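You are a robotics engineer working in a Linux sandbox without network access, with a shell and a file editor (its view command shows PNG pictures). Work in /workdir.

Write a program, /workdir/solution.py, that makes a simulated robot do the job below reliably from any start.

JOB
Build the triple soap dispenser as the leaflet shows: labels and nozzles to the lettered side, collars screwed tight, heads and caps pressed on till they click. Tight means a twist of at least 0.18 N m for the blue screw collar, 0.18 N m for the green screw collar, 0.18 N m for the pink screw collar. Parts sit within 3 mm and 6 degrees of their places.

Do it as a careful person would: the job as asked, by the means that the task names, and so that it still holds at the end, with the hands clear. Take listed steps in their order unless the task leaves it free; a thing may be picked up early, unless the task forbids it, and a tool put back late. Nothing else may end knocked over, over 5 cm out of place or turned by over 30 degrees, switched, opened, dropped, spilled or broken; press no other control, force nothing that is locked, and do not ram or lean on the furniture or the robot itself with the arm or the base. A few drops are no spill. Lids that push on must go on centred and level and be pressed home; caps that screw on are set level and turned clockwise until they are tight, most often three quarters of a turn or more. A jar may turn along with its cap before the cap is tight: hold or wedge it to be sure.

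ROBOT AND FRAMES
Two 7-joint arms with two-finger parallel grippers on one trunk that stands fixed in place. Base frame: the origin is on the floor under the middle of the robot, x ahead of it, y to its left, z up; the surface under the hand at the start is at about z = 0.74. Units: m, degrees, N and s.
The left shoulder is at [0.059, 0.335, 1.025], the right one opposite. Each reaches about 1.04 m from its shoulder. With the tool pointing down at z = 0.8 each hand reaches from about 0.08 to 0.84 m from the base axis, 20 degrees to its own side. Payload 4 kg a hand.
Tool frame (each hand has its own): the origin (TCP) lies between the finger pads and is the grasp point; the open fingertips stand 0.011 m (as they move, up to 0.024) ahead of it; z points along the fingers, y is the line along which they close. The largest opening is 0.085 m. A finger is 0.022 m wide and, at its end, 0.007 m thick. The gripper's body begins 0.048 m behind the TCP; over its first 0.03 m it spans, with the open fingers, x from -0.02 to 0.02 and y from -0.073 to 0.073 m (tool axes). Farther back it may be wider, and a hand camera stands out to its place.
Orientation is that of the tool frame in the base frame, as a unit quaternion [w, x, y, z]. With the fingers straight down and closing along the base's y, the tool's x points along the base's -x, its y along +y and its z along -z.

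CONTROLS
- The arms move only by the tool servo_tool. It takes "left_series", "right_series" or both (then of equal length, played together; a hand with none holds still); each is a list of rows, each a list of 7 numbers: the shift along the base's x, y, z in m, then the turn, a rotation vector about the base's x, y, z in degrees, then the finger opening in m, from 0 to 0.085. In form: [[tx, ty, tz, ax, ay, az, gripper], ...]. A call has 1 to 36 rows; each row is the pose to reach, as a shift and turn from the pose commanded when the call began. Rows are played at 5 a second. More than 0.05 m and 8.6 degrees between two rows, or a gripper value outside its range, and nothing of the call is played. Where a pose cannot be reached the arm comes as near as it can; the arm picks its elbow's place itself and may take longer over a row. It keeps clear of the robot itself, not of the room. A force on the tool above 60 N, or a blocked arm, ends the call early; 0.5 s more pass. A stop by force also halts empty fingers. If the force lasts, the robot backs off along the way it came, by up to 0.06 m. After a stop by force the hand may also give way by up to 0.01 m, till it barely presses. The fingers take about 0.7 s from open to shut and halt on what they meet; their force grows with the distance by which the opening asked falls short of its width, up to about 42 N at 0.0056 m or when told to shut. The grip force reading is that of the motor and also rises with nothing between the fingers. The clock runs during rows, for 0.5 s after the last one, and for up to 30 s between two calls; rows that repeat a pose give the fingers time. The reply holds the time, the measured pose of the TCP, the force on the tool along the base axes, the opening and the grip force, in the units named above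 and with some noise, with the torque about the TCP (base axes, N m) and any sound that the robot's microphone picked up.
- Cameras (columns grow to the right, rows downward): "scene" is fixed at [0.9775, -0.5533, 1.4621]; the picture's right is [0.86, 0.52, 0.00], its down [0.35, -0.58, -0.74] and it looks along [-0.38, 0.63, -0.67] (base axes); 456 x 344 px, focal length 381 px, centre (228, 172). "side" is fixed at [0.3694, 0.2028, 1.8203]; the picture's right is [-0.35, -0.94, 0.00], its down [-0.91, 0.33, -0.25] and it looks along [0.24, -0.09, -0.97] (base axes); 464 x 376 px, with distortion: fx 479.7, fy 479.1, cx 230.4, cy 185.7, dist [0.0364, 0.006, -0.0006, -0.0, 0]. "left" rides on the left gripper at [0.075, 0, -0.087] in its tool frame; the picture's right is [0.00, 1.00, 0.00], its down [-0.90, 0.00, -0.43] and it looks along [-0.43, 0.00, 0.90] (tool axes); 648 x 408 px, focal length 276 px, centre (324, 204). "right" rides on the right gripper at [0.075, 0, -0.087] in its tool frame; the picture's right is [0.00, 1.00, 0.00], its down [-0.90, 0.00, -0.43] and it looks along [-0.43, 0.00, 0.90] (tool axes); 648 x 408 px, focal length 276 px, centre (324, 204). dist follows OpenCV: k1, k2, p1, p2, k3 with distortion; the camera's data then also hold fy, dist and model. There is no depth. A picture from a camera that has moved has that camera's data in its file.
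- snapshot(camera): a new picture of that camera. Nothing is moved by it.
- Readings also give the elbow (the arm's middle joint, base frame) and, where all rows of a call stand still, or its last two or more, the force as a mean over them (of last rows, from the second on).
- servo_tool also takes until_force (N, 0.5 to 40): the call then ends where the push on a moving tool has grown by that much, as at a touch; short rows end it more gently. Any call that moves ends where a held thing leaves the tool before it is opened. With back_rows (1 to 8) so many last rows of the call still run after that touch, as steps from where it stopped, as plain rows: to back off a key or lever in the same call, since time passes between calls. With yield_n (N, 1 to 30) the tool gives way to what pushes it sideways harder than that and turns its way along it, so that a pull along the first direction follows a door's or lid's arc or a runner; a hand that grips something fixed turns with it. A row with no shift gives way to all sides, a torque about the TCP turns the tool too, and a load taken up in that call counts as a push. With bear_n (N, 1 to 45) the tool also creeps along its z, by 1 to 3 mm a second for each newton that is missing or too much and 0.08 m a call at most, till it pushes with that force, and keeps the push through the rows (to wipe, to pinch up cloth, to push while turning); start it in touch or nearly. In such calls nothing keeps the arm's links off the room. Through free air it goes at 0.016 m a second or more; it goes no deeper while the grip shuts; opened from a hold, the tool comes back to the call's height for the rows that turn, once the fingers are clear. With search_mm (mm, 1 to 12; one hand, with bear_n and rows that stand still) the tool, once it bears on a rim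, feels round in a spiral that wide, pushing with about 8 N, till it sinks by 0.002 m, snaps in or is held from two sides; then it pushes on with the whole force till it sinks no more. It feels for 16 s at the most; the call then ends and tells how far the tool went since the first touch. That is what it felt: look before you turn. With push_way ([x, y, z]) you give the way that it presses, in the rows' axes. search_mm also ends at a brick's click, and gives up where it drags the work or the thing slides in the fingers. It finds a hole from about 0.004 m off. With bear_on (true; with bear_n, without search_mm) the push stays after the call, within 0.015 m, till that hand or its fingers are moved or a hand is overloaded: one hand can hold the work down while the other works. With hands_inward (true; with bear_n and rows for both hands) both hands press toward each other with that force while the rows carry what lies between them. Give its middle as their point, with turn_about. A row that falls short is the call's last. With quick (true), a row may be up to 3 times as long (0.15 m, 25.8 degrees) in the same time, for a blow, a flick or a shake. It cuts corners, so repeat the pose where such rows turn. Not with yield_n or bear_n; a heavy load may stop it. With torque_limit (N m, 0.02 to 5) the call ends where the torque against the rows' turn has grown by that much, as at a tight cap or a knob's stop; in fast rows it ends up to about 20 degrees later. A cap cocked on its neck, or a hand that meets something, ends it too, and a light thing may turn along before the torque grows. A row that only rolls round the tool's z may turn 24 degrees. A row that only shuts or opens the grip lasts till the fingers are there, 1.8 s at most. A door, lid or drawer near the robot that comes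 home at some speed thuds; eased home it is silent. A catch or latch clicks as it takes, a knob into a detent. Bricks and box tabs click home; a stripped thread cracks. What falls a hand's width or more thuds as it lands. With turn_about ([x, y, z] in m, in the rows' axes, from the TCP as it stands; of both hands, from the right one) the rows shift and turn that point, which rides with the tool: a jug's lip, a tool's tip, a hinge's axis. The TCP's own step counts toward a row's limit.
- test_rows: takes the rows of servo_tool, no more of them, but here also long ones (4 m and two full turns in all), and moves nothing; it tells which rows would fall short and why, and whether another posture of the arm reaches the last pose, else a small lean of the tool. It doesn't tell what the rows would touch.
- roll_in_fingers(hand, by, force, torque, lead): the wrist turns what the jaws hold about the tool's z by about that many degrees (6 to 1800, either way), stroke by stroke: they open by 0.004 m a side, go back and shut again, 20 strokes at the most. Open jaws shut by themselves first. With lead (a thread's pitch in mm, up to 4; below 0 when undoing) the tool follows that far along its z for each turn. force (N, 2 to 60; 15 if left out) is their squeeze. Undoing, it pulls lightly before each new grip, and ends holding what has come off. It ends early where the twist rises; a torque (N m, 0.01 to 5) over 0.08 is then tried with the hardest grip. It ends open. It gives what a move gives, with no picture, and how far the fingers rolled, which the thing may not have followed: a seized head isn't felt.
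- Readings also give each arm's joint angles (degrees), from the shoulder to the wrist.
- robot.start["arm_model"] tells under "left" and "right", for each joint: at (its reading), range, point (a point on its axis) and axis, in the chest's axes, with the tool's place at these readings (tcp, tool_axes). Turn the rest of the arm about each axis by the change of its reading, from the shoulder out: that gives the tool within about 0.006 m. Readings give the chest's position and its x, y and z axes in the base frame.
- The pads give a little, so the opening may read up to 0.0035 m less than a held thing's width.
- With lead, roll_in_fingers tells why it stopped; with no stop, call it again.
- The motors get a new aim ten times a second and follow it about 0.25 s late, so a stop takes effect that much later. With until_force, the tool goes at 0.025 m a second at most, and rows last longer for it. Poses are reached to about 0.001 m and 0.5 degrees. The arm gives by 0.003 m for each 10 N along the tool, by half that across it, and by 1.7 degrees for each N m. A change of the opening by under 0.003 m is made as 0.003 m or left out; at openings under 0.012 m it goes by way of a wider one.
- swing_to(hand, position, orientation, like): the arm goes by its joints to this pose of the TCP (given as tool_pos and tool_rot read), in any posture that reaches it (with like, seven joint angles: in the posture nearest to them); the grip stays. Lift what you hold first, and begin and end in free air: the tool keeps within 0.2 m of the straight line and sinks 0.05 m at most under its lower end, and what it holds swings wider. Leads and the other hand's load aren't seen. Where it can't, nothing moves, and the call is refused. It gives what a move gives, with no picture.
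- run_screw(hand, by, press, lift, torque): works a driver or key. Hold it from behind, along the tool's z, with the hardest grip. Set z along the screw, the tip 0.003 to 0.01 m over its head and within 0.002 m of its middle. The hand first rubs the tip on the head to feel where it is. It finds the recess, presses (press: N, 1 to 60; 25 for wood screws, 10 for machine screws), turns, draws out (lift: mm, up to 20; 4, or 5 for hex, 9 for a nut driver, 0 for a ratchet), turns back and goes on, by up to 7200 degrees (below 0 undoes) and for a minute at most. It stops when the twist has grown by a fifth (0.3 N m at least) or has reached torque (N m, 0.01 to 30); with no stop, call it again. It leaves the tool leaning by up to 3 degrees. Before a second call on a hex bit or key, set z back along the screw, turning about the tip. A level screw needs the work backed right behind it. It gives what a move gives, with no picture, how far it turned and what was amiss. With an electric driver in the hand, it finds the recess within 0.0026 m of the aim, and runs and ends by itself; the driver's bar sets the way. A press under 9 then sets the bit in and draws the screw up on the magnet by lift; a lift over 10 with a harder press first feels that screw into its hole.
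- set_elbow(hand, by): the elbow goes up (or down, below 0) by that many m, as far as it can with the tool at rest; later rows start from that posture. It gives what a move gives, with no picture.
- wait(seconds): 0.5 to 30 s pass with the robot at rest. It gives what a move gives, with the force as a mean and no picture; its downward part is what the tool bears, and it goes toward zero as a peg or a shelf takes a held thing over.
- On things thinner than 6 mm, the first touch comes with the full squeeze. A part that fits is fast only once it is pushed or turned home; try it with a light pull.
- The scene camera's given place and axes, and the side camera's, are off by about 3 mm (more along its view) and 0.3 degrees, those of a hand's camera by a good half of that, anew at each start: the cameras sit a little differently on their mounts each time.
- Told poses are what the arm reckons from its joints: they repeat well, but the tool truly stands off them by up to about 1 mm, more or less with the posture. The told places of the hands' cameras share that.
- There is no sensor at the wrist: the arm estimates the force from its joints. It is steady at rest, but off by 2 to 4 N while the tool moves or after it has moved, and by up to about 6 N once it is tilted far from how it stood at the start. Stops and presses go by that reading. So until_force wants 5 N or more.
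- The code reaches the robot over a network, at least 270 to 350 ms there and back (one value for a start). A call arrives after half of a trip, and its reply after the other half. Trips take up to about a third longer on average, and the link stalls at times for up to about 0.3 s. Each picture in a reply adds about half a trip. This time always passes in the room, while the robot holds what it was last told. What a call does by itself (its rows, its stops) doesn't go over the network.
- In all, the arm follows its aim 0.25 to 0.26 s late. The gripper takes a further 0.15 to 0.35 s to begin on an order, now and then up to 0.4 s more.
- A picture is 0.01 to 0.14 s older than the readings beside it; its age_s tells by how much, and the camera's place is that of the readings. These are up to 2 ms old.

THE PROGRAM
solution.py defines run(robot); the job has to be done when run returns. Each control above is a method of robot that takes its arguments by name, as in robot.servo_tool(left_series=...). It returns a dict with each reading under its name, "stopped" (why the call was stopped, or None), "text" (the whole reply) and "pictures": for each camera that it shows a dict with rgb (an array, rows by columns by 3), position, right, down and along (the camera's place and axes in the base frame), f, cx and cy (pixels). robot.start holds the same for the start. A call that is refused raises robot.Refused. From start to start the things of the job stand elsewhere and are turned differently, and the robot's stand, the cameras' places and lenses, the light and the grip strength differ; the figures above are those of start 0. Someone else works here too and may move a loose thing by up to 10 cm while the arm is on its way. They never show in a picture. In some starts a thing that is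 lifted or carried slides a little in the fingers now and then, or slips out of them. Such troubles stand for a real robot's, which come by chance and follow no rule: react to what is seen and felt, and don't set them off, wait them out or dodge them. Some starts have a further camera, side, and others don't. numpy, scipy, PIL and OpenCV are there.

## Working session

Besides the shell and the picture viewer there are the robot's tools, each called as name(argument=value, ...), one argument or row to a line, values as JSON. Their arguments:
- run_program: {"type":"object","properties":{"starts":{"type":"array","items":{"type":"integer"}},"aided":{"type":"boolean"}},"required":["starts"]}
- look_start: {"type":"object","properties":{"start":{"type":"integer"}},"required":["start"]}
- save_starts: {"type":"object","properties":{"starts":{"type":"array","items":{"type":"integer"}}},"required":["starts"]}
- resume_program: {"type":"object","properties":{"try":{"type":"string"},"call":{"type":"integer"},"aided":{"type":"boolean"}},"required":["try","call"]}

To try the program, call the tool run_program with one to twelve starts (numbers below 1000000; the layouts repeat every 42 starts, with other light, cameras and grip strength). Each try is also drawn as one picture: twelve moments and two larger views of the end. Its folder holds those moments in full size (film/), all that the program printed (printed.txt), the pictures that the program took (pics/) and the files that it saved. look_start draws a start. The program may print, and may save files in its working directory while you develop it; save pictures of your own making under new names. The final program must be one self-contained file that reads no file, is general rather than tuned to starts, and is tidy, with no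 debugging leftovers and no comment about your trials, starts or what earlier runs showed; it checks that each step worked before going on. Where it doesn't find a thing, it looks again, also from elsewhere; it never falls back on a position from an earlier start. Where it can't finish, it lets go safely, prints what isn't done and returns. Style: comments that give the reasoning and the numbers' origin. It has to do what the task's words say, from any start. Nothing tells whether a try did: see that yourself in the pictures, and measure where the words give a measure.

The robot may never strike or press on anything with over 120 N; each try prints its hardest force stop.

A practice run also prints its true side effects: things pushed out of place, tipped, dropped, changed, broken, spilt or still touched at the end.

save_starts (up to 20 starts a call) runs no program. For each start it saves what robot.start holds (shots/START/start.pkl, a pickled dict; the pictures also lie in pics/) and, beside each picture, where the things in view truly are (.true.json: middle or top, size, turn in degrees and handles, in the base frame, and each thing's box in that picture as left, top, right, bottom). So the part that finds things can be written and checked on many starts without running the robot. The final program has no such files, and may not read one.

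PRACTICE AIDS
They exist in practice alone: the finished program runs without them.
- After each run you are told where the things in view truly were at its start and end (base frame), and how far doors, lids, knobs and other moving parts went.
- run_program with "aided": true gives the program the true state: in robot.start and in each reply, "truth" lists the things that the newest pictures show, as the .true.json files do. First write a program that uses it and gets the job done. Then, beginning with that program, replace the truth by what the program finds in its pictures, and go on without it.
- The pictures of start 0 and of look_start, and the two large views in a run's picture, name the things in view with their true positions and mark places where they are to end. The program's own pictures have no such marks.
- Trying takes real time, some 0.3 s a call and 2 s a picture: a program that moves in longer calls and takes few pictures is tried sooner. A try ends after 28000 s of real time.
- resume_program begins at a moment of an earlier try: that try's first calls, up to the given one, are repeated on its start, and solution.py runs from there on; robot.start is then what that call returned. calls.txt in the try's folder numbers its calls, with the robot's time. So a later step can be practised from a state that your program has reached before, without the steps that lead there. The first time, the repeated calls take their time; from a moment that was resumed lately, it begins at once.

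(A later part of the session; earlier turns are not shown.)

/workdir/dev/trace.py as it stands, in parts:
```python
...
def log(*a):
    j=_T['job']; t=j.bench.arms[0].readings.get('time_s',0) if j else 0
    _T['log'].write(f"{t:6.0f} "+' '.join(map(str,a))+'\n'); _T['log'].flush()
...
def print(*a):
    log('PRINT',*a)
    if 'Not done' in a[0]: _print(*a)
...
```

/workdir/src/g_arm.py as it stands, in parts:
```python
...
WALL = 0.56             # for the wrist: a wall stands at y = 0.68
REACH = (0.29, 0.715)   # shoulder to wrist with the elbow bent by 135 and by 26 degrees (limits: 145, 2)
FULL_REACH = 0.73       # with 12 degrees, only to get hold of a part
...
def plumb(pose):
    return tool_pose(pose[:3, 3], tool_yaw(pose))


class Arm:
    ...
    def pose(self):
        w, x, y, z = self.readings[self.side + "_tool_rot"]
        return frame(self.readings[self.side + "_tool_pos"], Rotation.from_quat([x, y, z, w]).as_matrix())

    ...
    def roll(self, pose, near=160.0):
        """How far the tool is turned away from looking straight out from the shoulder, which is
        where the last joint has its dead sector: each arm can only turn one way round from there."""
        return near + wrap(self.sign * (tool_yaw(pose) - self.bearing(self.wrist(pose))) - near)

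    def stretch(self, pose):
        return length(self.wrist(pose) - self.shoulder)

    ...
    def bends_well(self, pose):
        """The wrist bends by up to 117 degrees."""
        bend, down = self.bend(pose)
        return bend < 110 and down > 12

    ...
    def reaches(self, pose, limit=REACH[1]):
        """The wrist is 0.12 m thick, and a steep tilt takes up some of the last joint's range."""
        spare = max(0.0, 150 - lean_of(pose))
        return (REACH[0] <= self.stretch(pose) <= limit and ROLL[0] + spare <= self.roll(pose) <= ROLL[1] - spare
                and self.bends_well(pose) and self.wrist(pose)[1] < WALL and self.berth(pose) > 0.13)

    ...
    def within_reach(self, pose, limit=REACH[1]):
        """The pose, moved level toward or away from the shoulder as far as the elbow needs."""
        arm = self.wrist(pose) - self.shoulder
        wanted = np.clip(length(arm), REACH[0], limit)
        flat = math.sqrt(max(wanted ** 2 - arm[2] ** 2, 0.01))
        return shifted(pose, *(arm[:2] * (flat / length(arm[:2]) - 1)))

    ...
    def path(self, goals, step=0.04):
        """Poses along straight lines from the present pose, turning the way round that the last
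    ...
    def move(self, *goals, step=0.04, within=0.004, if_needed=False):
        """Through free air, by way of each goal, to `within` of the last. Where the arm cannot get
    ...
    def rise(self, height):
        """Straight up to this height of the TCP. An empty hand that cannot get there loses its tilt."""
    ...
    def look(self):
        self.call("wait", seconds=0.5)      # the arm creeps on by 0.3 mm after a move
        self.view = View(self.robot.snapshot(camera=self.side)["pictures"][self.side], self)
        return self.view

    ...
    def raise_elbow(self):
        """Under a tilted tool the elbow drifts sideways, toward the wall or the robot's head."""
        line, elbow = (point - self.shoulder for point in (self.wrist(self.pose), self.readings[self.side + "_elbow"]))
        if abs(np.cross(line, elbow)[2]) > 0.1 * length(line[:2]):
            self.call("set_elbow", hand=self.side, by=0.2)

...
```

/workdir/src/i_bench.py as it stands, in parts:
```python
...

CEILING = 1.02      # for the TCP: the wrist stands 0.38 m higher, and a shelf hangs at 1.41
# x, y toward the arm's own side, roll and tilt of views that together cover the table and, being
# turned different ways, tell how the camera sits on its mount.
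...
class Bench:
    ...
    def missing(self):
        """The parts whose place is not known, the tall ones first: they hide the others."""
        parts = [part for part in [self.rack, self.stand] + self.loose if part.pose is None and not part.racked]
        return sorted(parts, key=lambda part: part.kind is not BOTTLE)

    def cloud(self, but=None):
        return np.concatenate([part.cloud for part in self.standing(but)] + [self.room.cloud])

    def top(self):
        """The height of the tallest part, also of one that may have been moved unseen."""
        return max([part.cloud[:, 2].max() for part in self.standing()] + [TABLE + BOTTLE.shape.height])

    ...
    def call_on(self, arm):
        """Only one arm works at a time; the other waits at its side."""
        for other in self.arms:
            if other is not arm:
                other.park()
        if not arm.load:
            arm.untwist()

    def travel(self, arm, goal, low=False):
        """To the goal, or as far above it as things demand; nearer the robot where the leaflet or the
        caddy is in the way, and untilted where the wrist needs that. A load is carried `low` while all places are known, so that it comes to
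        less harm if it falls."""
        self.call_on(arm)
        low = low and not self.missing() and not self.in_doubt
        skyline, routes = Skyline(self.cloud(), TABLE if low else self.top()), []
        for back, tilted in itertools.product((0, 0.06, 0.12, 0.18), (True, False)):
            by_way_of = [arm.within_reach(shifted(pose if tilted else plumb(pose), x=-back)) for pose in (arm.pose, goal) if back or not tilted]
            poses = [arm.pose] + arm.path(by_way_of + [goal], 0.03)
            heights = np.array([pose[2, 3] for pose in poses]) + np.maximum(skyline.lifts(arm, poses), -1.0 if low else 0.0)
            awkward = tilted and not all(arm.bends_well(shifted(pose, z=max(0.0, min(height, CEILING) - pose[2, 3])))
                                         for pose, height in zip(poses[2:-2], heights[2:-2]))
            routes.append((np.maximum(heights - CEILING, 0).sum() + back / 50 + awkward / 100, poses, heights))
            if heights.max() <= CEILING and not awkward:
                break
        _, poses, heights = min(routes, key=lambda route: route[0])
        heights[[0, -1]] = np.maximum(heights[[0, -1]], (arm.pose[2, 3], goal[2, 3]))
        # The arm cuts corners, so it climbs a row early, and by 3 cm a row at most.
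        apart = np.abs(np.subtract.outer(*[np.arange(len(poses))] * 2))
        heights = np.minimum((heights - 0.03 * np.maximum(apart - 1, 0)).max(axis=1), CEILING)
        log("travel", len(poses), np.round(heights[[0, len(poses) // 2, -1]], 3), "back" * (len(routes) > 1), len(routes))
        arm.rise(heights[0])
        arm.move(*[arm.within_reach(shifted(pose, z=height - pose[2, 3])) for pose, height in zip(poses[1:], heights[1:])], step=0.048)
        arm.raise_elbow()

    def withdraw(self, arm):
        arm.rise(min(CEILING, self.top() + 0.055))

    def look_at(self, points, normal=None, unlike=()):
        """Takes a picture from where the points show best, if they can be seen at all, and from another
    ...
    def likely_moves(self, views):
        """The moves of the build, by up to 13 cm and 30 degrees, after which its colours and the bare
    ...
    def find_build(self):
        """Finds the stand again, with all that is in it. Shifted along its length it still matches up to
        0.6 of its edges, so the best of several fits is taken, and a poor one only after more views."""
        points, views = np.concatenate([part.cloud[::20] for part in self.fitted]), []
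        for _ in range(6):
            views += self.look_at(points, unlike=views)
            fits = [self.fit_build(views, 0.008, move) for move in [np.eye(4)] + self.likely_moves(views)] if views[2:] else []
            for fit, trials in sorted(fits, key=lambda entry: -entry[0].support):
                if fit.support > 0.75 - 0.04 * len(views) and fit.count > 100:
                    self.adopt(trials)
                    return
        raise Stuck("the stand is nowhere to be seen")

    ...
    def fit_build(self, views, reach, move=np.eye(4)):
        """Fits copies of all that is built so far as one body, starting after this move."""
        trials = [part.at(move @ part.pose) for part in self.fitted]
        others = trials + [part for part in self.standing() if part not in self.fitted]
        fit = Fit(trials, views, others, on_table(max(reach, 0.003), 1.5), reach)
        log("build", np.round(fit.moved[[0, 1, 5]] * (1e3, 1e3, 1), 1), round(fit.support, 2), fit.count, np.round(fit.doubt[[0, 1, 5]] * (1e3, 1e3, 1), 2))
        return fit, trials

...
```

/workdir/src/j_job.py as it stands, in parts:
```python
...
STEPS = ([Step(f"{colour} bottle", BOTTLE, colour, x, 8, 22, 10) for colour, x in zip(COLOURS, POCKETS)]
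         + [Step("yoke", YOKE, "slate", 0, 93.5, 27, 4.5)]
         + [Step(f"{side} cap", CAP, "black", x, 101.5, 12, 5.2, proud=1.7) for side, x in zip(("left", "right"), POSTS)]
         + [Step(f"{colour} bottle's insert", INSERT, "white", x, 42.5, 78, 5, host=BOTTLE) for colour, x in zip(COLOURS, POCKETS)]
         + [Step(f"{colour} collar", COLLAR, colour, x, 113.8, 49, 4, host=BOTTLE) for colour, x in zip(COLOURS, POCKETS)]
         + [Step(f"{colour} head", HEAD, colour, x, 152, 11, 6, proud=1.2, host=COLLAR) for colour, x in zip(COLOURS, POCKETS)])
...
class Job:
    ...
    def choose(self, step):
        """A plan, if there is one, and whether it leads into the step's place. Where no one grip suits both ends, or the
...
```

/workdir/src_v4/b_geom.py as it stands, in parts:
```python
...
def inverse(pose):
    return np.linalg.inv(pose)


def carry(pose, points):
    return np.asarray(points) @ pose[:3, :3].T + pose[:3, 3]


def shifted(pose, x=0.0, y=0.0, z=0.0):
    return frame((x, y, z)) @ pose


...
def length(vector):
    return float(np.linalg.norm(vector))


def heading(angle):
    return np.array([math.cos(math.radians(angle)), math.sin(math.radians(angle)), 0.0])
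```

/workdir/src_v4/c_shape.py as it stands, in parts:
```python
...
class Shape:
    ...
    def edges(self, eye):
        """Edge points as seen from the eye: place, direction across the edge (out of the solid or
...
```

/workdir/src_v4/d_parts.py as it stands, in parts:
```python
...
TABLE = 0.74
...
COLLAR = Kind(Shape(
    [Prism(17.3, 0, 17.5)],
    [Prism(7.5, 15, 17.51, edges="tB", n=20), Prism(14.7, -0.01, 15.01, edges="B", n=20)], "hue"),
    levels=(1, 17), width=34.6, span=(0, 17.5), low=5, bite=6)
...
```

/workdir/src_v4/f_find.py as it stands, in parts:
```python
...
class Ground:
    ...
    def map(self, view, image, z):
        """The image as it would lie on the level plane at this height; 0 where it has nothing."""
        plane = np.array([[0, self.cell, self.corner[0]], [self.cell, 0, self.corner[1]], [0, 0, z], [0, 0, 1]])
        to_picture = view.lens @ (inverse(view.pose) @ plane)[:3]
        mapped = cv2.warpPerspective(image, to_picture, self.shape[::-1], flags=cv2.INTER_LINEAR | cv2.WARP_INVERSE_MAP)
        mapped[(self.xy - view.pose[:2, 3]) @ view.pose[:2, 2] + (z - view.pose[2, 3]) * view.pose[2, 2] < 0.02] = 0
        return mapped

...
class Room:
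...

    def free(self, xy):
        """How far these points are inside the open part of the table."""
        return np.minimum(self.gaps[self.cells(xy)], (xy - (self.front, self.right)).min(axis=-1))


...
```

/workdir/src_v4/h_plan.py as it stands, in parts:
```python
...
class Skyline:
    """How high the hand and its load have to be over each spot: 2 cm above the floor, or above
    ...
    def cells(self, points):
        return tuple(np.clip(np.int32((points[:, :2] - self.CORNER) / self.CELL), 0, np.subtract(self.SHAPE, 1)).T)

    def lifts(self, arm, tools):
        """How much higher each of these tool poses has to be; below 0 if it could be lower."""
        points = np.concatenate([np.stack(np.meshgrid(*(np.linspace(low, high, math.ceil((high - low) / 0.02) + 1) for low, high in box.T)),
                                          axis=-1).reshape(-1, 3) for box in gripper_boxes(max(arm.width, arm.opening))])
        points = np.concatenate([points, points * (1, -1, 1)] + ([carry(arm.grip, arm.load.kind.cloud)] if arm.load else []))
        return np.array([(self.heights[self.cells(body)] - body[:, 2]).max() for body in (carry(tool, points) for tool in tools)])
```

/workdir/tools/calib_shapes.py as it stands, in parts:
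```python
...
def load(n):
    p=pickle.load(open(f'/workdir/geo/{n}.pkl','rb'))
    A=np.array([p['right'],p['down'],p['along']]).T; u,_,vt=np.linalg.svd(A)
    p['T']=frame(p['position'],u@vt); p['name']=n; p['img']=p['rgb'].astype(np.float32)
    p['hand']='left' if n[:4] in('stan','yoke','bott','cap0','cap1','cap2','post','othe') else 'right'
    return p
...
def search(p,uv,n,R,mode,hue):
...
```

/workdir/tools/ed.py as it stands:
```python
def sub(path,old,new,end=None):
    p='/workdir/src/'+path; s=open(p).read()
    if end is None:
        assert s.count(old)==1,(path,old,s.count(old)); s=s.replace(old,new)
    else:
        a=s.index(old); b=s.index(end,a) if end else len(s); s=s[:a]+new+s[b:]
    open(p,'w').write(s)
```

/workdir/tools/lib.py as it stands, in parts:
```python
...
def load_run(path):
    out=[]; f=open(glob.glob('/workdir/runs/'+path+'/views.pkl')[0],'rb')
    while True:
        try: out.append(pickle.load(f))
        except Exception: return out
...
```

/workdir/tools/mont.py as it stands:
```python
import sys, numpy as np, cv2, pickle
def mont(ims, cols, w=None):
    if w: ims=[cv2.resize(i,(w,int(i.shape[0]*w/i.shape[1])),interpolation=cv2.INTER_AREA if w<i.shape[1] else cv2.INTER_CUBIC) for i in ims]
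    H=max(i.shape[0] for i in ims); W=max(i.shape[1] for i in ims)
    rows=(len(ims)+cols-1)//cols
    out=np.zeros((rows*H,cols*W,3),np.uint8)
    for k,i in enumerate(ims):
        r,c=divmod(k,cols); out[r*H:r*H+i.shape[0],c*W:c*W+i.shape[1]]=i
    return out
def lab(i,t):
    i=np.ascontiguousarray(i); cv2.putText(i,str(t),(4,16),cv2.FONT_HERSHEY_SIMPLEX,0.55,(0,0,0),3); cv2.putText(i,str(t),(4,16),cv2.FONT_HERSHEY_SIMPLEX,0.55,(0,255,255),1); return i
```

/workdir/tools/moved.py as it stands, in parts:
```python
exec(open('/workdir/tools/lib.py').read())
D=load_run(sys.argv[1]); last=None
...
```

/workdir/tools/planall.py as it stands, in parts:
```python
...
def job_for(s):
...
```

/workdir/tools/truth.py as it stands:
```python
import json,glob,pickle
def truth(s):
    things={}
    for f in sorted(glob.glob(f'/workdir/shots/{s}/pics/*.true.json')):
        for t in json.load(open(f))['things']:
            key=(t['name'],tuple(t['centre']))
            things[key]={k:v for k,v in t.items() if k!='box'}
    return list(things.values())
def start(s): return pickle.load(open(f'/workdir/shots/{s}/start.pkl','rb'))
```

```bash
cd /workdir && for r in 125 126; do echo == $r; grep "FAKE\|REFOUND\|PRINT\|reply\|TIGHT" runs/034_start$r/log.txt | cut -c1-110 | grep -v "snap\|the stand is not\|torque_limit" ; done; grep -A12 "FAKE jam" runs/034_start125/log.txt | cut -c1-120
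```

```text
== 125
   180 FAKE green bottle [-55. -24.   0.] -14
   203 REFOUND [0.3 0.2] 0.0
   382 FAKE left cap [24. 13.  0.] -1
   402 REFOUND [-0.2 -0. ] 0.1
   460 FAKE right cap [-63.  68.   0.] -8
   490 REFOUND [-0.2  0.1] 0.0
   550 FAKE blue bottle's insert [ 8. 24.  0.] 2
   569 REFOUND [-0.5 -0.2] 0.1
   831 TIGHT 722
   932 FAKE jam
   932 TIGHT 352
   980 PRINT Setback: the green collar did not run down its thread
  1116 TIGHT 734
  1144 FAKE pink collar [-69.  47.   0.] 13
  1163 REFOUND [ 0.1 -0.1] -0.0
  1286 TIGHT 729
  1311 FAKE blue head [-19.  36.   0.] 12
  1330 REFOUND [0.  0.8] 0.2
  1397 FAKE green head [-15.  18.   0.] -14
  1416 REFOUND [-0.4  0.1] -0.1
  1519 PRINT The dispenser is built.
== 126
   168   reply servo_tool [] ['stopped in row 4 (left hand): the held thing left the tool; the commanded pose 
   168 PRINT Setback: stopped in row 4 (left hand): the held thing left the tool; the commanded pose is now th
   190 REFOUND [0. 0.] 0.0
   473 FAKE right cap [13. 53.  0.] 7
   493 REFOUND [-0.5  0.2] -0.2
   603 FAKE green bottle's insert [-12.  58.   0.] 2
   623 REFOUND [0.  0.2] 0.0
   877 TIGHT 709
   999 FAKE jam
   999 TIGHT 352
  1044 PRINT Setback: the green collar did not run down its thread
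  1184 TIGHT 739
  1217 FAKE pink collar [-9. 77.  0.] -6
  1236 REFOUND [0.5 0.4] 0.1
  1373 TIGHT 728
  1401 FAKE blue head [-58. -20.   0.] 4
  1421 REFOUND [0.4 0.4] -0.1
  1469 PRINT Setback: the blue head has turned
  1665 PRINT The dispenser is built.
   932 FAKE jam
   932 TIGHT 352
   946 stroke -176 False 0.05 -0.06 0.0 2.0
   964 stroke -176 False 0.0 -0.04 -0.02 1.9
   980 stroke -176 False -0.02 0.13 0.12 1.6
   980 PRINT Setback: the green collar did not run down its thread
   986 TAKE green collar right cost 1.8 tilt 0 0 lean 0 0 roll 43 43
   986 travel 5 [0.964 0.976 0.982]  1
   992 # 94 right take 
   992 refit green collar [-0.1 -1.4  0. ] 0.91 44
   998 # 95 right take 
   998 refit green collar [ 0.1 -0.1  0. ] 0.82 43
  1003 travel 4 [0.951 0.966 0.966]  1
```

```bash
cd /workdir && python3 - <<'E'
import glob,re
for f in sorted(glob.glob('runs/*/log.txt')):
    L=open(f).read().split('\n')
    if any('Setback: test' in l for l in L): continue
    out=[]
    for k,l in enumerate(L):
        if 'reply' in l and 'left the tool' in l:
            take=[x for x in L[:k] if 'TAKE' in x][-1]; trav=[x for x in L[:k] if ' travel ' in x]
            nxt=[x for x in L[k:] if 'FOUND ' in x and 'REF' not in x or 'Stopped' in x][:1]
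            out.append((' '.join(take.split()[2:4]),int(l.split()[0])-int(take.split()[0]),re.search(r'row (\d+)',l)[1] if 'row' in l else '',trav[-1].split('travel')[1][:24] if trav else '',nxt[0][7:60] if nxt else ''))
    print(f[5:-8],len([l for l in L if 'TAKE' in l]),*out,sep=' ') if out else print(f[5:-8][-3:],end=' ')
E
```

```text
rt0 rt2 rt3 rt2 021_start100 5 ('pink bottle', 17, '5', '', '')
101 102 021_start103 18 ('pink head', 23, '10', '', '')
021_start104 14 ('green collar', 30, '10', '', '')
021_start105 3 ('pink bottle', 25, '5', '', '')
021_start106 9 ('insert right', 21, '10', '', '')
107 108 021_start109 4 ('pink bottle', 23, '7', '', '')
110 021_start111 17 ('pink head', 22, '7', '', '')
rt2 t42 t43 t45 t46 t48 t50 t51 112 113 024_start4 13 ('green bottle', 23, '12', ' 21 [0.873 0.907 0.994] ', 'FOUND green bottle [0.717 0.236 0.764] 90') ('green bottle', 26, '3', ' 2 [0.81 0.81 0.81] ', 'FOUND green bottle [0.623 0.21  0.764] 90')
t49 t56 t59 t65 t72 027_start114 32 ('blue collar', 24, '5', ' 31 [0.788 0.797 0.796] ', 'FOUND blue collar [0.801 0.158 0.748] 179') ('blue head', 44, '12', ' 12 [0.795 0.797 0.81 ] ', 'FOUND blue head [ 0.513 -0.125  0.753] 0')
115 116 027_start117 20 ('green bottle', 20, '5', ' 15 [0.874 0.891 0.919] ', 'FOUND green bottle [0.752 0.194 0.79 ] 0')
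118 027_start119 6 ('blue bottle', 21, '7', ' 20 [0.806 0.868 0.879] ', 'FOUND blue bottle [0.592 0.208 0.765] 89')
027_start120 10 ('blue bottle', 31, '4', ' 16 [0.824 0.869 0.877] ', 'FOUND blue bottle [0.473 0.15  0.765] 89')
121 122 123 028_start114 38 ('blue head', 36, '9', ' 16 [0.787 0.845 0.965] ', 'FOUND blue head [ 0.486 -0.1    0.753] 0')
116 028_start117 38 ('green bottle', 22, '7', ' 15 [0.874 0.891 0.918] ', 'FOUND green bottle [0.734 0.06  0.764] 90') ('cap right', 25, '8', ' 15 [0.791 0.808 0.919] ', 'FOUND cap [0.656 0.025 0.748] 176') ('blue collar', 36, '7', ' 13 [0.789 0.857 0.967] ', 'FOUND blue collar [0.635 0.029 0.75 ] 0')
028_start119 27 ('pink head', 24, '10', ' 21 [0.788 0.851 0.966] ', 'FOUND pink head [ 0.325 -0.02   0.753] 0')
028_start120 24 ('pink collar', 28, '6', ' 14 [0.79  0.832 0.967] ', 'FOUND pink collar [ 0.722 -0.266  0.75 ] 0')
121 122 123 117 117 124 125 126 127 124 125 034_start126 18 ('green bottle', 19, '4', ' 23 [0.894 0.992 0.964] ', 'FOUND green bottle [0.545 0.286 0.79 ] 0')
034_start127 1 ('blue bottle', 30, '5', ' 25 [0.873 0.957 0.967] ', 'PRINT Stopped, because the blue bottle is nowhere to ')
```

View /workdir/runs/034_start127/film.png

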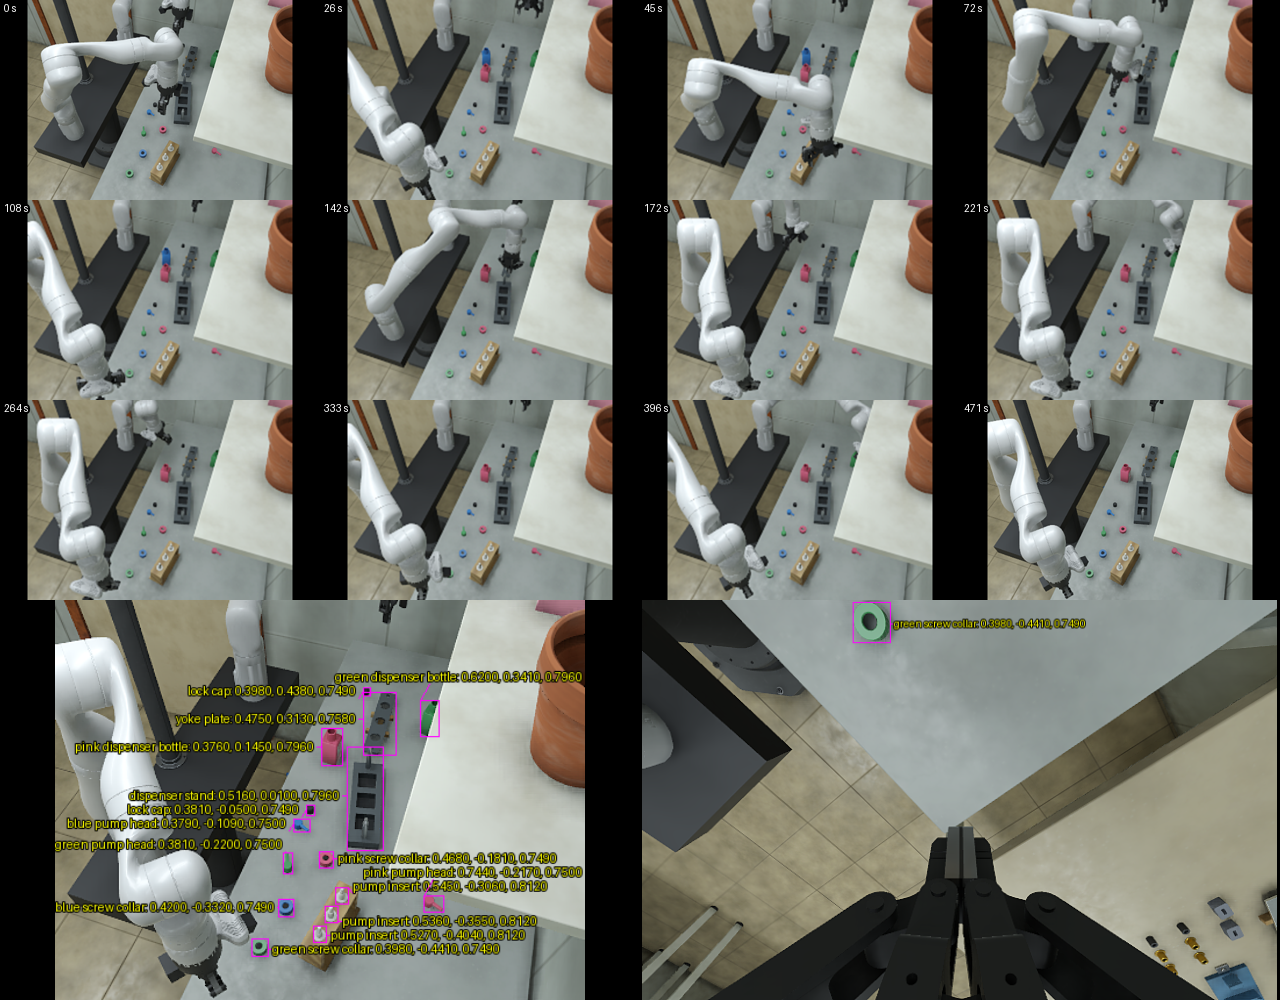

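```bash
cd /workdir && export OMP_NUM_THREADS=1 OPENBLAS_NUM_THREADS=1 && cat > tools/dropstat.py <<'E'
exec(open('/workdir/tools/lib.py').read())
import re
for f in sorted(glob.glob('/workdir/runs/'+sys.argv[1]+'/log.txt')):
    L=open(f).read().split('\n')
    if any('Setback: test' in l for l in L) or not any('left the tool' in l for l in L): continue
    D=load_run(f.split('/')[-2])
    for k,l in enumerate(L):
        if 'reply' in l and 'left the tool' in l:
            take=[x for x in L[:k] if 'TAKE' in x][-1]; trav=[x for x in L[:k] if ' travel ' in x]
            n=[int(m[1]) for m in (re.search(r'# (\d+) ',x) for x in L[:k]) if m][-1]
            name=' '.join(take.split()[2:4]).replace(' right','').replace(' left','')
            nxt=[x for x in L[k:] if 'FOUND '+name in x][:1]
            p0=D[n]['tool'][:3,3]; st=[p for nm,c,p,ft in D[n]['parts'] if nm=='stand'][0][:2,3]
            print(f.split('/')[-2][:3],f.split('/')[-2][9:],name,'from',np.round(p0,2),'stand',np.round(st,2),'row',re.search(r'row (\d+)',l)[1],trav[-1].split('travel')[1][:24] if trav else '',nxt[0].split(name)[1] if nxt else '-')
E
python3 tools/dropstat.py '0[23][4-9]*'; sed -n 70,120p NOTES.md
```

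```text
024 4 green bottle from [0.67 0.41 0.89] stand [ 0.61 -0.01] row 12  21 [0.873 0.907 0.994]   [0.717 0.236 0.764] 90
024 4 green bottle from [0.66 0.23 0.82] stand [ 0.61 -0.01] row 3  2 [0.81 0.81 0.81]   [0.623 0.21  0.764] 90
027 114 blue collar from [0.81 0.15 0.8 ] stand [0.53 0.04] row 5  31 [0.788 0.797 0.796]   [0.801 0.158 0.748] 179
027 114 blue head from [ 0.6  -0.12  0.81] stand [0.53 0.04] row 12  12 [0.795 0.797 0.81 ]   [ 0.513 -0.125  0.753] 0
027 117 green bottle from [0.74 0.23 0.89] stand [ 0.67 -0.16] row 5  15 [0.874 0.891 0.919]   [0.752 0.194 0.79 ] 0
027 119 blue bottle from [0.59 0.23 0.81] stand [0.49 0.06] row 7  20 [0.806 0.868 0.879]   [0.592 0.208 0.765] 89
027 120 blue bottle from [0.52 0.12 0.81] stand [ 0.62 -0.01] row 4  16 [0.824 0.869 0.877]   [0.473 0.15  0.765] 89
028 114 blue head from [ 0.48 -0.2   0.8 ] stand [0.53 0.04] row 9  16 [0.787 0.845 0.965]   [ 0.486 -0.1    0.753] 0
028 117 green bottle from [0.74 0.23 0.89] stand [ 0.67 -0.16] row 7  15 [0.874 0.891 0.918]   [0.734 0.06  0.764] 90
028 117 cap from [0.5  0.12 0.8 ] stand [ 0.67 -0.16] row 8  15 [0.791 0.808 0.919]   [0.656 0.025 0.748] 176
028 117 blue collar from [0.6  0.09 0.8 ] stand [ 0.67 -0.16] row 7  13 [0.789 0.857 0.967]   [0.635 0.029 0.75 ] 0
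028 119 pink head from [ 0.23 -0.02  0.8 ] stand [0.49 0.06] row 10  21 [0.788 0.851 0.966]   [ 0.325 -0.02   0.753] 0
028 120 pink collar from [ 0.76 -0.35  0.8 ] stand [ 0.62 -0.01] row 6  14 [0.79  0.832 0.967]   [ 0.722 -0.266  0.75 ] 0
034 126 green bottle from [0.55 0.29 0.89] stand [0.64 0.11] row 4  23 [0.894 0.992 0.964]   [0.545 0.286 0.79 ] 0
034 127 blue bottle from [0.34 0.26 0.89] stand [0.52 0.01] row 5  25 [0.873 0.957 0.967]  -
```

```bash
cd /workdir && cat tools/planall.py; cat dev/truthworld.py | head -40
```

```text
import sys; sys.path.insert(0,'/workdir/tools')
from lib import *
import lib
class Rob:
    Refused=KeyError
    def __init__(s,st): s.start=st
class Rm:
    cloud=np.zeros((0,3))
    def __init__(s,front): s.front=front
    def free(s,xy): return np.minimum(np.minimum(xy[...,0]-s.front,s.front+.44-xy[...,0]),.65-abs(xy[...,1]))
def job_for(s):
    job=Job(Rob(start(s))); b=job.bench; P=parts_from_truth(truth(s))
    b.stand.pose=P['stand'].pose; b.stand.front_known=True; b.rack.pose=P['rack'].pose; b.trestle.pose=P['trestle'].pose; n={}
    for p in b.loose:
        k=p.name
        if k in('cap','insert'): n[k]=n.get(k,-1)+1; k+=str(n[k])
        p.pose=P[k].pose; p.front_known=True
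    b.room=Rm(min(p.cloud[:,0].min() for p in b.standing())-.02)
    return job
def desc(plan):
    p=plan.part; return f"{p.name} {plan.arm.side[0]} c{plan.cost:.0f} t{tool_tilt(p.pose@plan.hold):.0f}>{tool_tilt(plan.end@plan.hold):.0f} l{lean_of(p.pose):.0f}>{lean_of(plan.end):.0f}"
if __name__=='__main__':
  for s in map(int,sys.argv[1:]):
    job=job_for(s); b=job.bench; out=[]; t=time.time()
    try:
      for step in STEPS:
        for _ in range(4):
            plan,direct=job.choose(step); p=plan.part
            if not direct or plan.cost>6: out.append(('' if direct else 'ASIDE ')+desc(plan))
            p.pose=plan.end; p.racked=False
            if direct: b.loose.remove(p); b.fitted.append(p); break
        else: out.append('LOOP')
        if p.kind is COLLAR: job.stroke_for(p); p.pose=shifted(p.pose,z=-.0053)
    except Stuck as e: out.append('STUCK '+str(e))
    if out: print(s,f'{time.time()-t:.0f}s','; '.join(out))
def parts_from_truth(things):
    P={}
    caps=ins=0
    for t in things:
        n=t['name']; c=t['centre']; z=t['foot_top_z'][0]
        pose=upright(c[0],c[1],z,t['yaw'])
        col=n.split()[0] if n.split()[0] in COLOURS else None
        if 'stand' in n: P['stand']=Part('stand',STAND,pose)
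        elif 'bottle' in n: P[col+' bottle']=Part(col+' bottle',BOTTLE,pose,col)
        elif 'yoke' in n: P['yoke']=Part('yoke',YOKE,pose); P['trestle']=Part('trestle',TRESTLE,upright(c[0],c[1],TABLE,t['yaw']))
        elif 'lock' in n: P[f'cap{caps}']=Part(f'cap{caps}',CAP,pose); caps+=1
        elif 'insert' in n: P[f'insert{ins}']=Part(f'insert{ins}',INSERT,pose); ins+=1
        elif 'collar' in n: P[col+' collar']=Part(col+' collar',COLLAR,pose,col)
        elif 'head' in n: P[col+' head']=Part(col+' head',HEAD,pose@frame((0,0.012,0)),col)
    I=[P[f'insert{k}'].pose[:3,3] for k in range(ins)]
    if len(I)==3:
        m=np.mean(I,0); d=max(I,key=lambda p:length(p-m))-m
        P['rack']=Part('rack',RACK,upright(m[0],m[1],TABLE,math.degrees(math.atan2(d[1],d[0]))))
    return P
def goals_for(P):
    S=P['stand'].pose; G=[]
    for c,x in zip(COLOURS,POCKETS): G.append((c+' bottle',S@frame((x/1e3,0,.008))))
    G.append(('yoke',S@frame((0,0,.0935))))
    for k,x in enumerate(POSTS): G.append((f'cap{k}',S@frame((x/1e3,0,.1015))))
    for k,x in enumerate(POCKETS): G.append((f'insert{k}',S@frame((x/1e3,0,.0425))))
    for c,x in zip(COLOURS,POCKETS): G.append((c+' collar',S@frame((x/1e3,0,.107))))
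    for c,x in zip(COLOURS,POCKETS): G.append((c+' head',S@frame((x/1e3,0,.152))))
    return G
```

```bash
cd /workdir && export OMP_NUM_THREADS=1 OPENBLAS_NUM_THREADS=1 && cat > tools/bow.py <<'E'
import sys; sys.path.insert(0,'/workdir/tools')
from planall import *
def setpose(a,t):
    x,y,z,w=Rotation.from_matrix(t[:3,:3]).as_quat(); a.readings[a.side+'_tool_pos']=t[:3,3]; a.readings[a.side+'_tool_rot']=[w,x,y,z]
    j=list(a.readings[a.side+'_joint angles']); j[6]=160-a.roll(t); a.readings[a.side+'_joint angles']=j
R=[]
for s in map(int,sys.argv[1:]):
    job=job_for(s); b=job.bench
    for step in STEPS:
        for _ in range(4):
            plan,direct=job.choose(step); p=plan.part; a=plan.arm
            setpose(a,p.pose@plan.hold); a.load=p; a.grip=inverse(plan.hold); a.opening=0; a.readings[a.side+'_grip_width']=p.kind.width
            goal=shifted(plan.end@plan.hold,z=step.entry+0.035 if direct else 0.03)
            sky=Skyline(b.cloud(),TABLE); base=[a.pose]+a.path([goal],0.03); res=[]
            hang=a.pose[2,3]-p.cloud[:,2].min()
            for off in [np.zeros(3)]+[r*heading(w) for r in (0.07,0.14) for w in range(0,360,45)]:
                t=np.linspace(0,1,len(base))
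                poses=[base[0]]+[a.within_reach(shifted(q,*(off*math.sin(math.pi*tt)**0.7))) for q,tt in zip(base[1:-1],t[1:-1])]+[base[-1]]
                H=np.array([q[2,3] for q in poses])+sky.lifts(a,poses); H[[0,-1]]=np.maximum(H[[0,-1]],(a.pose[2,3],goal[2,3]))
                apart=np.abs(np.subtract.outer(*[np.arange(len(poses))]*2)); H=(H-0.03*np.maximum(apart-1,0)).max(axis=1)
                xy=np.array([q[:2,3] for q in poses]); d=np.maximum(np.minimum(xy[:,0]-b.room.front,xy[:,1]+0.7),0); h=np.maximum(H-hang-TABLE,0)
                risk=np.exp(-d/(0.02+0.7*h))*0.5
                arc=np.concatenate([[0],np.cumsum(np.linalg.norm(np.diff(xy,axis=0),axis=1))]); early=np.interp(np.linspace(0.03,0.16,8),arc,risk).mean(); eh=np.interp(np.linspace(0.03,0.16,8),arc,h).mean()
                ok=off[0]==off[1]==0 or all(a.reaches(shifted(q,z=hh-q[2,3]),FULL_REACH) for q,hh in zip(poses[1:-1],H[1:-1]))
                res.append((risk.mean()+0.1*length(off) if ok else 9,early,eh,length(off)))
            R.append((res[0][1],min(res)[1],res[0][2],min(res)[2],min(res)[3]>0)); a.load=None
            p.pose=plan.end; p.racked=False
            if direct: b.loose.remove(p); b.fitted.append(p); break
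        if p.kind is COLLAR: p.pose=shifted(p.pose,z=-.0053)
R=np.array(R); print(len(R),R.mean(axis=0).round(4))
E
(timeout 550 python3 tools/bow.py 0 1 2 3 4 5 6 7 8 9 &  timeout 550 python3 tools/bow.py 10 11 12 13 14 15 16 17 18 19; wait)
```

```text
152 [0.0583 0.0188 0.0866 0.0557 0.9276]
151 [0.0633 0.0253 0.0931 0.0609 0.8874]
```

```bash
cd /workdir && export OMP_NUM_THREADS=1 OPENBLAS_NUM_THREADS=1 && python3 - <<'E'
exec(open('/workdir/tools/ed.py').read())
sub('i_bench.py','''CEILING = 1.02      # for the TCP: the wrist stands 0.38 m higher, and a shelf hangs at 1.41
''','')
sub('g_arm.py','''REACH = (0.29''','''CEILING = 1.02          # for the TCP: the wrist stands 0.38 m higher, and a shelf hangs at 1.41
REACH = (0.29''')
s=open('/workdir/src/h_plan.py').read()
s+='''

class Route:
    """The poses, 3 cm apart, from where the arm is by way of the goals, each as high as the skyline
    demands. A `low` route also sinks as far as that allows."""

    def __init__(self, arm, goals, skyline, low):
        self.arm, self.skyline, self.plain = arm, skyline, [arm.pose] + arm.path(goals, 0.03)
        given = np.array([pose[2, 3] for pose in self.plain])
        needed = given + np.maximum(skyline.lifts(arm, self.plain), -1.0 if low else 0.0)
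        self.excess = np.maximum(needed - CEILING, 0).sum()
        needed[[0, -1]] = np.maximum(needed, given)[[0, -1]]
        # The arm cuts corners, so it climbs a row early, and by 3 cm a row at most.
        apart = np.abs(np.subtract.outer(*[np.arange(len(given))] * 2))
        heights = np.minimum((needed - 0.03 * np.maximum(apart - 1, 0)).max(axis=1), CEILING)
        self.poses = [shifted(pose, z=lift) for pose, lift in zip(self.plain, heights - given)]

    def risk(self, room):
        """Grows with the chance of losing the load over the table's edge: a part that falls goes on
        by about 2 cm and 0.7 times the height that it fell from."""
        feet = np.array([carry(pose @ self.arm.grip, self.arm.load.kind.cloud[::10]).min(axis=0) for pose in self.poses])
        return (0.01 + np.exp(-room.inside(feet[:, :2]) / (0.02 + 0.7 * np.maximum(feet[:, 2] - TABLE, 0)))).sum()

    def bows(self):
        """The low routes that bow out from this one, by up to 14 cm, and that the arm follows easily."""
        arm, span = self.arm, length(self.plain[-1][:2, 3] - self.plain[0][:2, 3])
        shares = np.sin(np.linspace(0, math.pi, len(self.plain))) ** 0.7
        for depth, way in itertools.product([depth for depth in (0.07, 0.14) if depth < span], range(0, 360, 45)):
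            goals = [shifted(pose, *share * depth * heading(way)) for pose, share in zip(self.plain[1:], shares[1:])]
            route = Route(arm, goals, self.skyline, True)
            if not route.excess and all(arm.reaches(pose) and arm.stretch(pose) > 0.36 for pose in route.poses[2:-2]):
                yield route
'''
open('/workdir/src/h_plan.py','w').write(s)
sub('f_find.py','''    def free(self, xy):
        """How far these points are inside the open part of the table."""
        return np.minimum(self.gaps[self.cells(xy)], (xy - (self.front, self.right)).min(axis=-1))''','''    def inside(self, xy):
        """How far these points are from the table's edges."""
        return (xy - (self.front, self.right)).min(axis=-1)

    def free(self, xy):
        """How far these points are inside the open part of the table."""
        return np.minimum(self.gaps[self.cells(xy)], self.inside(xy))''')
sub('i_bench.py','''    def travel(self, arm, goal, low=False):''','''    def route_to(self, arm, goal, low):
        """Straight, or else nearer the robot where the leaflet or the caddy is in the way, and untilted
        where the wrist needs that. A low route goes round tall things and keeps from the table's edge."""
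        skyline, routes = Skyline(self.cloud(), TABLE if low else self.top()), []
        for back, tilted in itertools.product((0, 0.06, 0.12, 0.18), (True, False)):
            by_way_of = [arm.within_reach(shifted(pose if tilted else plumb(pose), x=-back))
                         for pose in (arm.pose, goal) if back or not tilted]
            route = Route(arm, by_way_of + [goal], skyline, low)
            awkward = tilted and not all(arm.bends_well(pose) for pose in route.poses[2:-2])
            routes.append((route.excess + back / 50 + awkward / 100, route))
            if not route.excess and not awkward:
                break
        route = min(routes, key=lambda entry: entry[0])[1]
        return min([route, *route.bows()], key=lambda other: other.risk(self.room)) if low else route

    def travel(self, arm, goal, low=False):
        """To the goal, or as far above it as things demand. A load is carried `low` while all places
        are known, so that it comes to less harm if it falls."""
        self.call_on(arm)
        poses = self.route_to(arm, goal, low and not self.missing() and not self.in_doubt).poses
        log("travel", len(poses), np.round([poses[k][2, 3] for k in (0, len(poses) // 4, len(poses) // 2, -1)], 3), np.round([poses[k][:2, 3] for k in (0, len(poses) // 2, -1)], 2).tolist() if low else "")
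        arm.rise(poses[0][2, 3])
        arm.move(*map(arm.within_reach, poses[1:]), step=0.048)
        arm.raise_elbow()

''',end='''    def withdraw''')
sub('i_bench.py','''        points, views = np.concatenate([part.cloud[::20] for part in self.fitted]), []
        for _ in range(6):
            views += self.look_at(points, unlike=views)
            fits = [self.fit_build(views, 0.008, move) for move in [np.eye(4)] + self.likely_moves(views)] if views[2:] else []
            for fit, trials in sorted(fits, key=lambda entry: -entry[0].support):
                if fit.support > 0.75 - 0.04 * len(views) and fit.count > 100:
''','''        points = np.concatenate([part.cloud[::20] for part in self.fitted])
        views = self.look_at(points) or [arm.look() for arm in self.arms]
        views += self.look_at(points, unlike=views)
        for least in (0.63, 0.59, 0.55, 0.51):
            views += self.look_at(points, unlike=views)
            fits = [self.fit_build(views, 0.008, move) for move in [np.eye(4)] + self.likely_moves(views)]
            for fit, trials in sorted(fits, key=lambda entry: -entry[0].support):
                if fit.support > least and fit.count > 100:
''')
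E
sed -i 's/^    def free(s,xy)/    def inside(s,xy): return np.minimum(xy[...,0]-s.front,xy[...,1]+.7)\n    def free(s,xy)/' tools/planall.py
cat > tools/bow.py <<'E'
import sys; sys.path.insert(0,'/workdir/tools')
from planall import *
def setpose(a,t):
    x,y,z,w=Rotation.from_matrix(t[:3,:3]).as_quat(); a.readings[a.side+'_tool_pos']=t[:3,3]; a.readings[a.side+'_tool_rot']=[w,x,y,z]
    j=list(a.readings[a.side+'_joint angles']); j[6]=160-a.roll(t); a.readings[a.side+'_joint angles']=j
R=[]; bows=Route.bows; ims=[]
for s in map(int,sys.argv[1:]):
    job=job_for(s); b=job.bench; im=np.full((420,720,3),255,np.uint8); px=lambda p:(int(360-p[1]*600),int((0.9-p[0])*600))
    for q in b.cloud(): cv2.circle(im,px(q),1,(int(255-(q[2]-.74)*1800),)*3,-1)
    cv2.line(im,px((b.room.front,1)),px((b.room.front,-1)),(0,0,255))
    for step in STEPS:
        for _ in range(4):
            plan,direct=job.choose(step); p=plan.part; a=plan.arm
            setpose(a,p.pose@plan.hold); a.load=p; a.grip=inverse(plan.hold); a.opening=0; a.readings[a.side+'_grip_width']=p.kind.width
            goal=shifted(plan.end@plan.hold,z=step.entry+0.035 if direct else 0.03); hang=a.pose[2,3]-p.cloud[:,2].min(); row=[]
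            for Route.bows in (lambda s:[],bows):
                t0=time.time(); poses=b.route_to(a,goal,True).poses; t0=time.time()-t0
                H=np.array([q[2,3] for q in poses]); xy=np.array([q[:2,3] for q in poses]); d=np.maximum(b.room.inside(xy),0); h=np.maximum(H-hang-TABLE,0)
                risk=np.exp(-d/(0.02+0.7*h))*0.5; arc=np.concatenate([[0],np.cumsum(np.linalg.norm(np.diff(xy,axis=0),axis=1))])
                row+=[np.interp(np.linspace(0.03,0.16,8),arc,risk).mean(),np.interp(np.linspace(0.03,0.16,8),arc,h).mean(),arc[-1],len(poses),t0]
            for u,v,hh in zip(xy,xy[1:],h): cv2.line(im,px(u),px(v),(int(max(0,255-hh*2000)),100,int(min(255,hh*2000))),2)
            R.append(row); a.load=None
            p.pose=plan.end; p.racked=False
            if direct: b.loose.remove(p); b.fitted.append(p); break
        if p.kind is COLLAR: p.pose=shifted(p.pose,z=-.0053)
    ims.append(im)
R=np.array(R); print(len(R),R.mean(axis=0).round(4).reshape(2,-1))
if sys.argv[1]=='0': cv2.imwrite('/workdir/view/held.png',np.vstack([np.hstack(ims[:2]),np.hstack(ims[2:4])]))
E
(timeout 550 python3 tools/bow.py 0 1 2 3 4 5 6 7 8 9 &  timeout 550 python3 tools/bow.py 10 11 12 13 14 15 16 17 18 19; wait)
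```

```text
152 [[5.80000e-02 8.49000e-02 2.97200e-01 1.44342e+01 5.30000e-03]
 [2.19000e-02 5.48000e-02 3.70300e-01 1.99671e+01 7.75000e-02]]
151 [[6.31000e-02 9.21000e-02 2.83900e-01 1.40199e+01 5.40000e-03]
 [2.85000e-02 5.64000e-02 3.58200e-01 1.90265e+01 7.66000e-02]]
```

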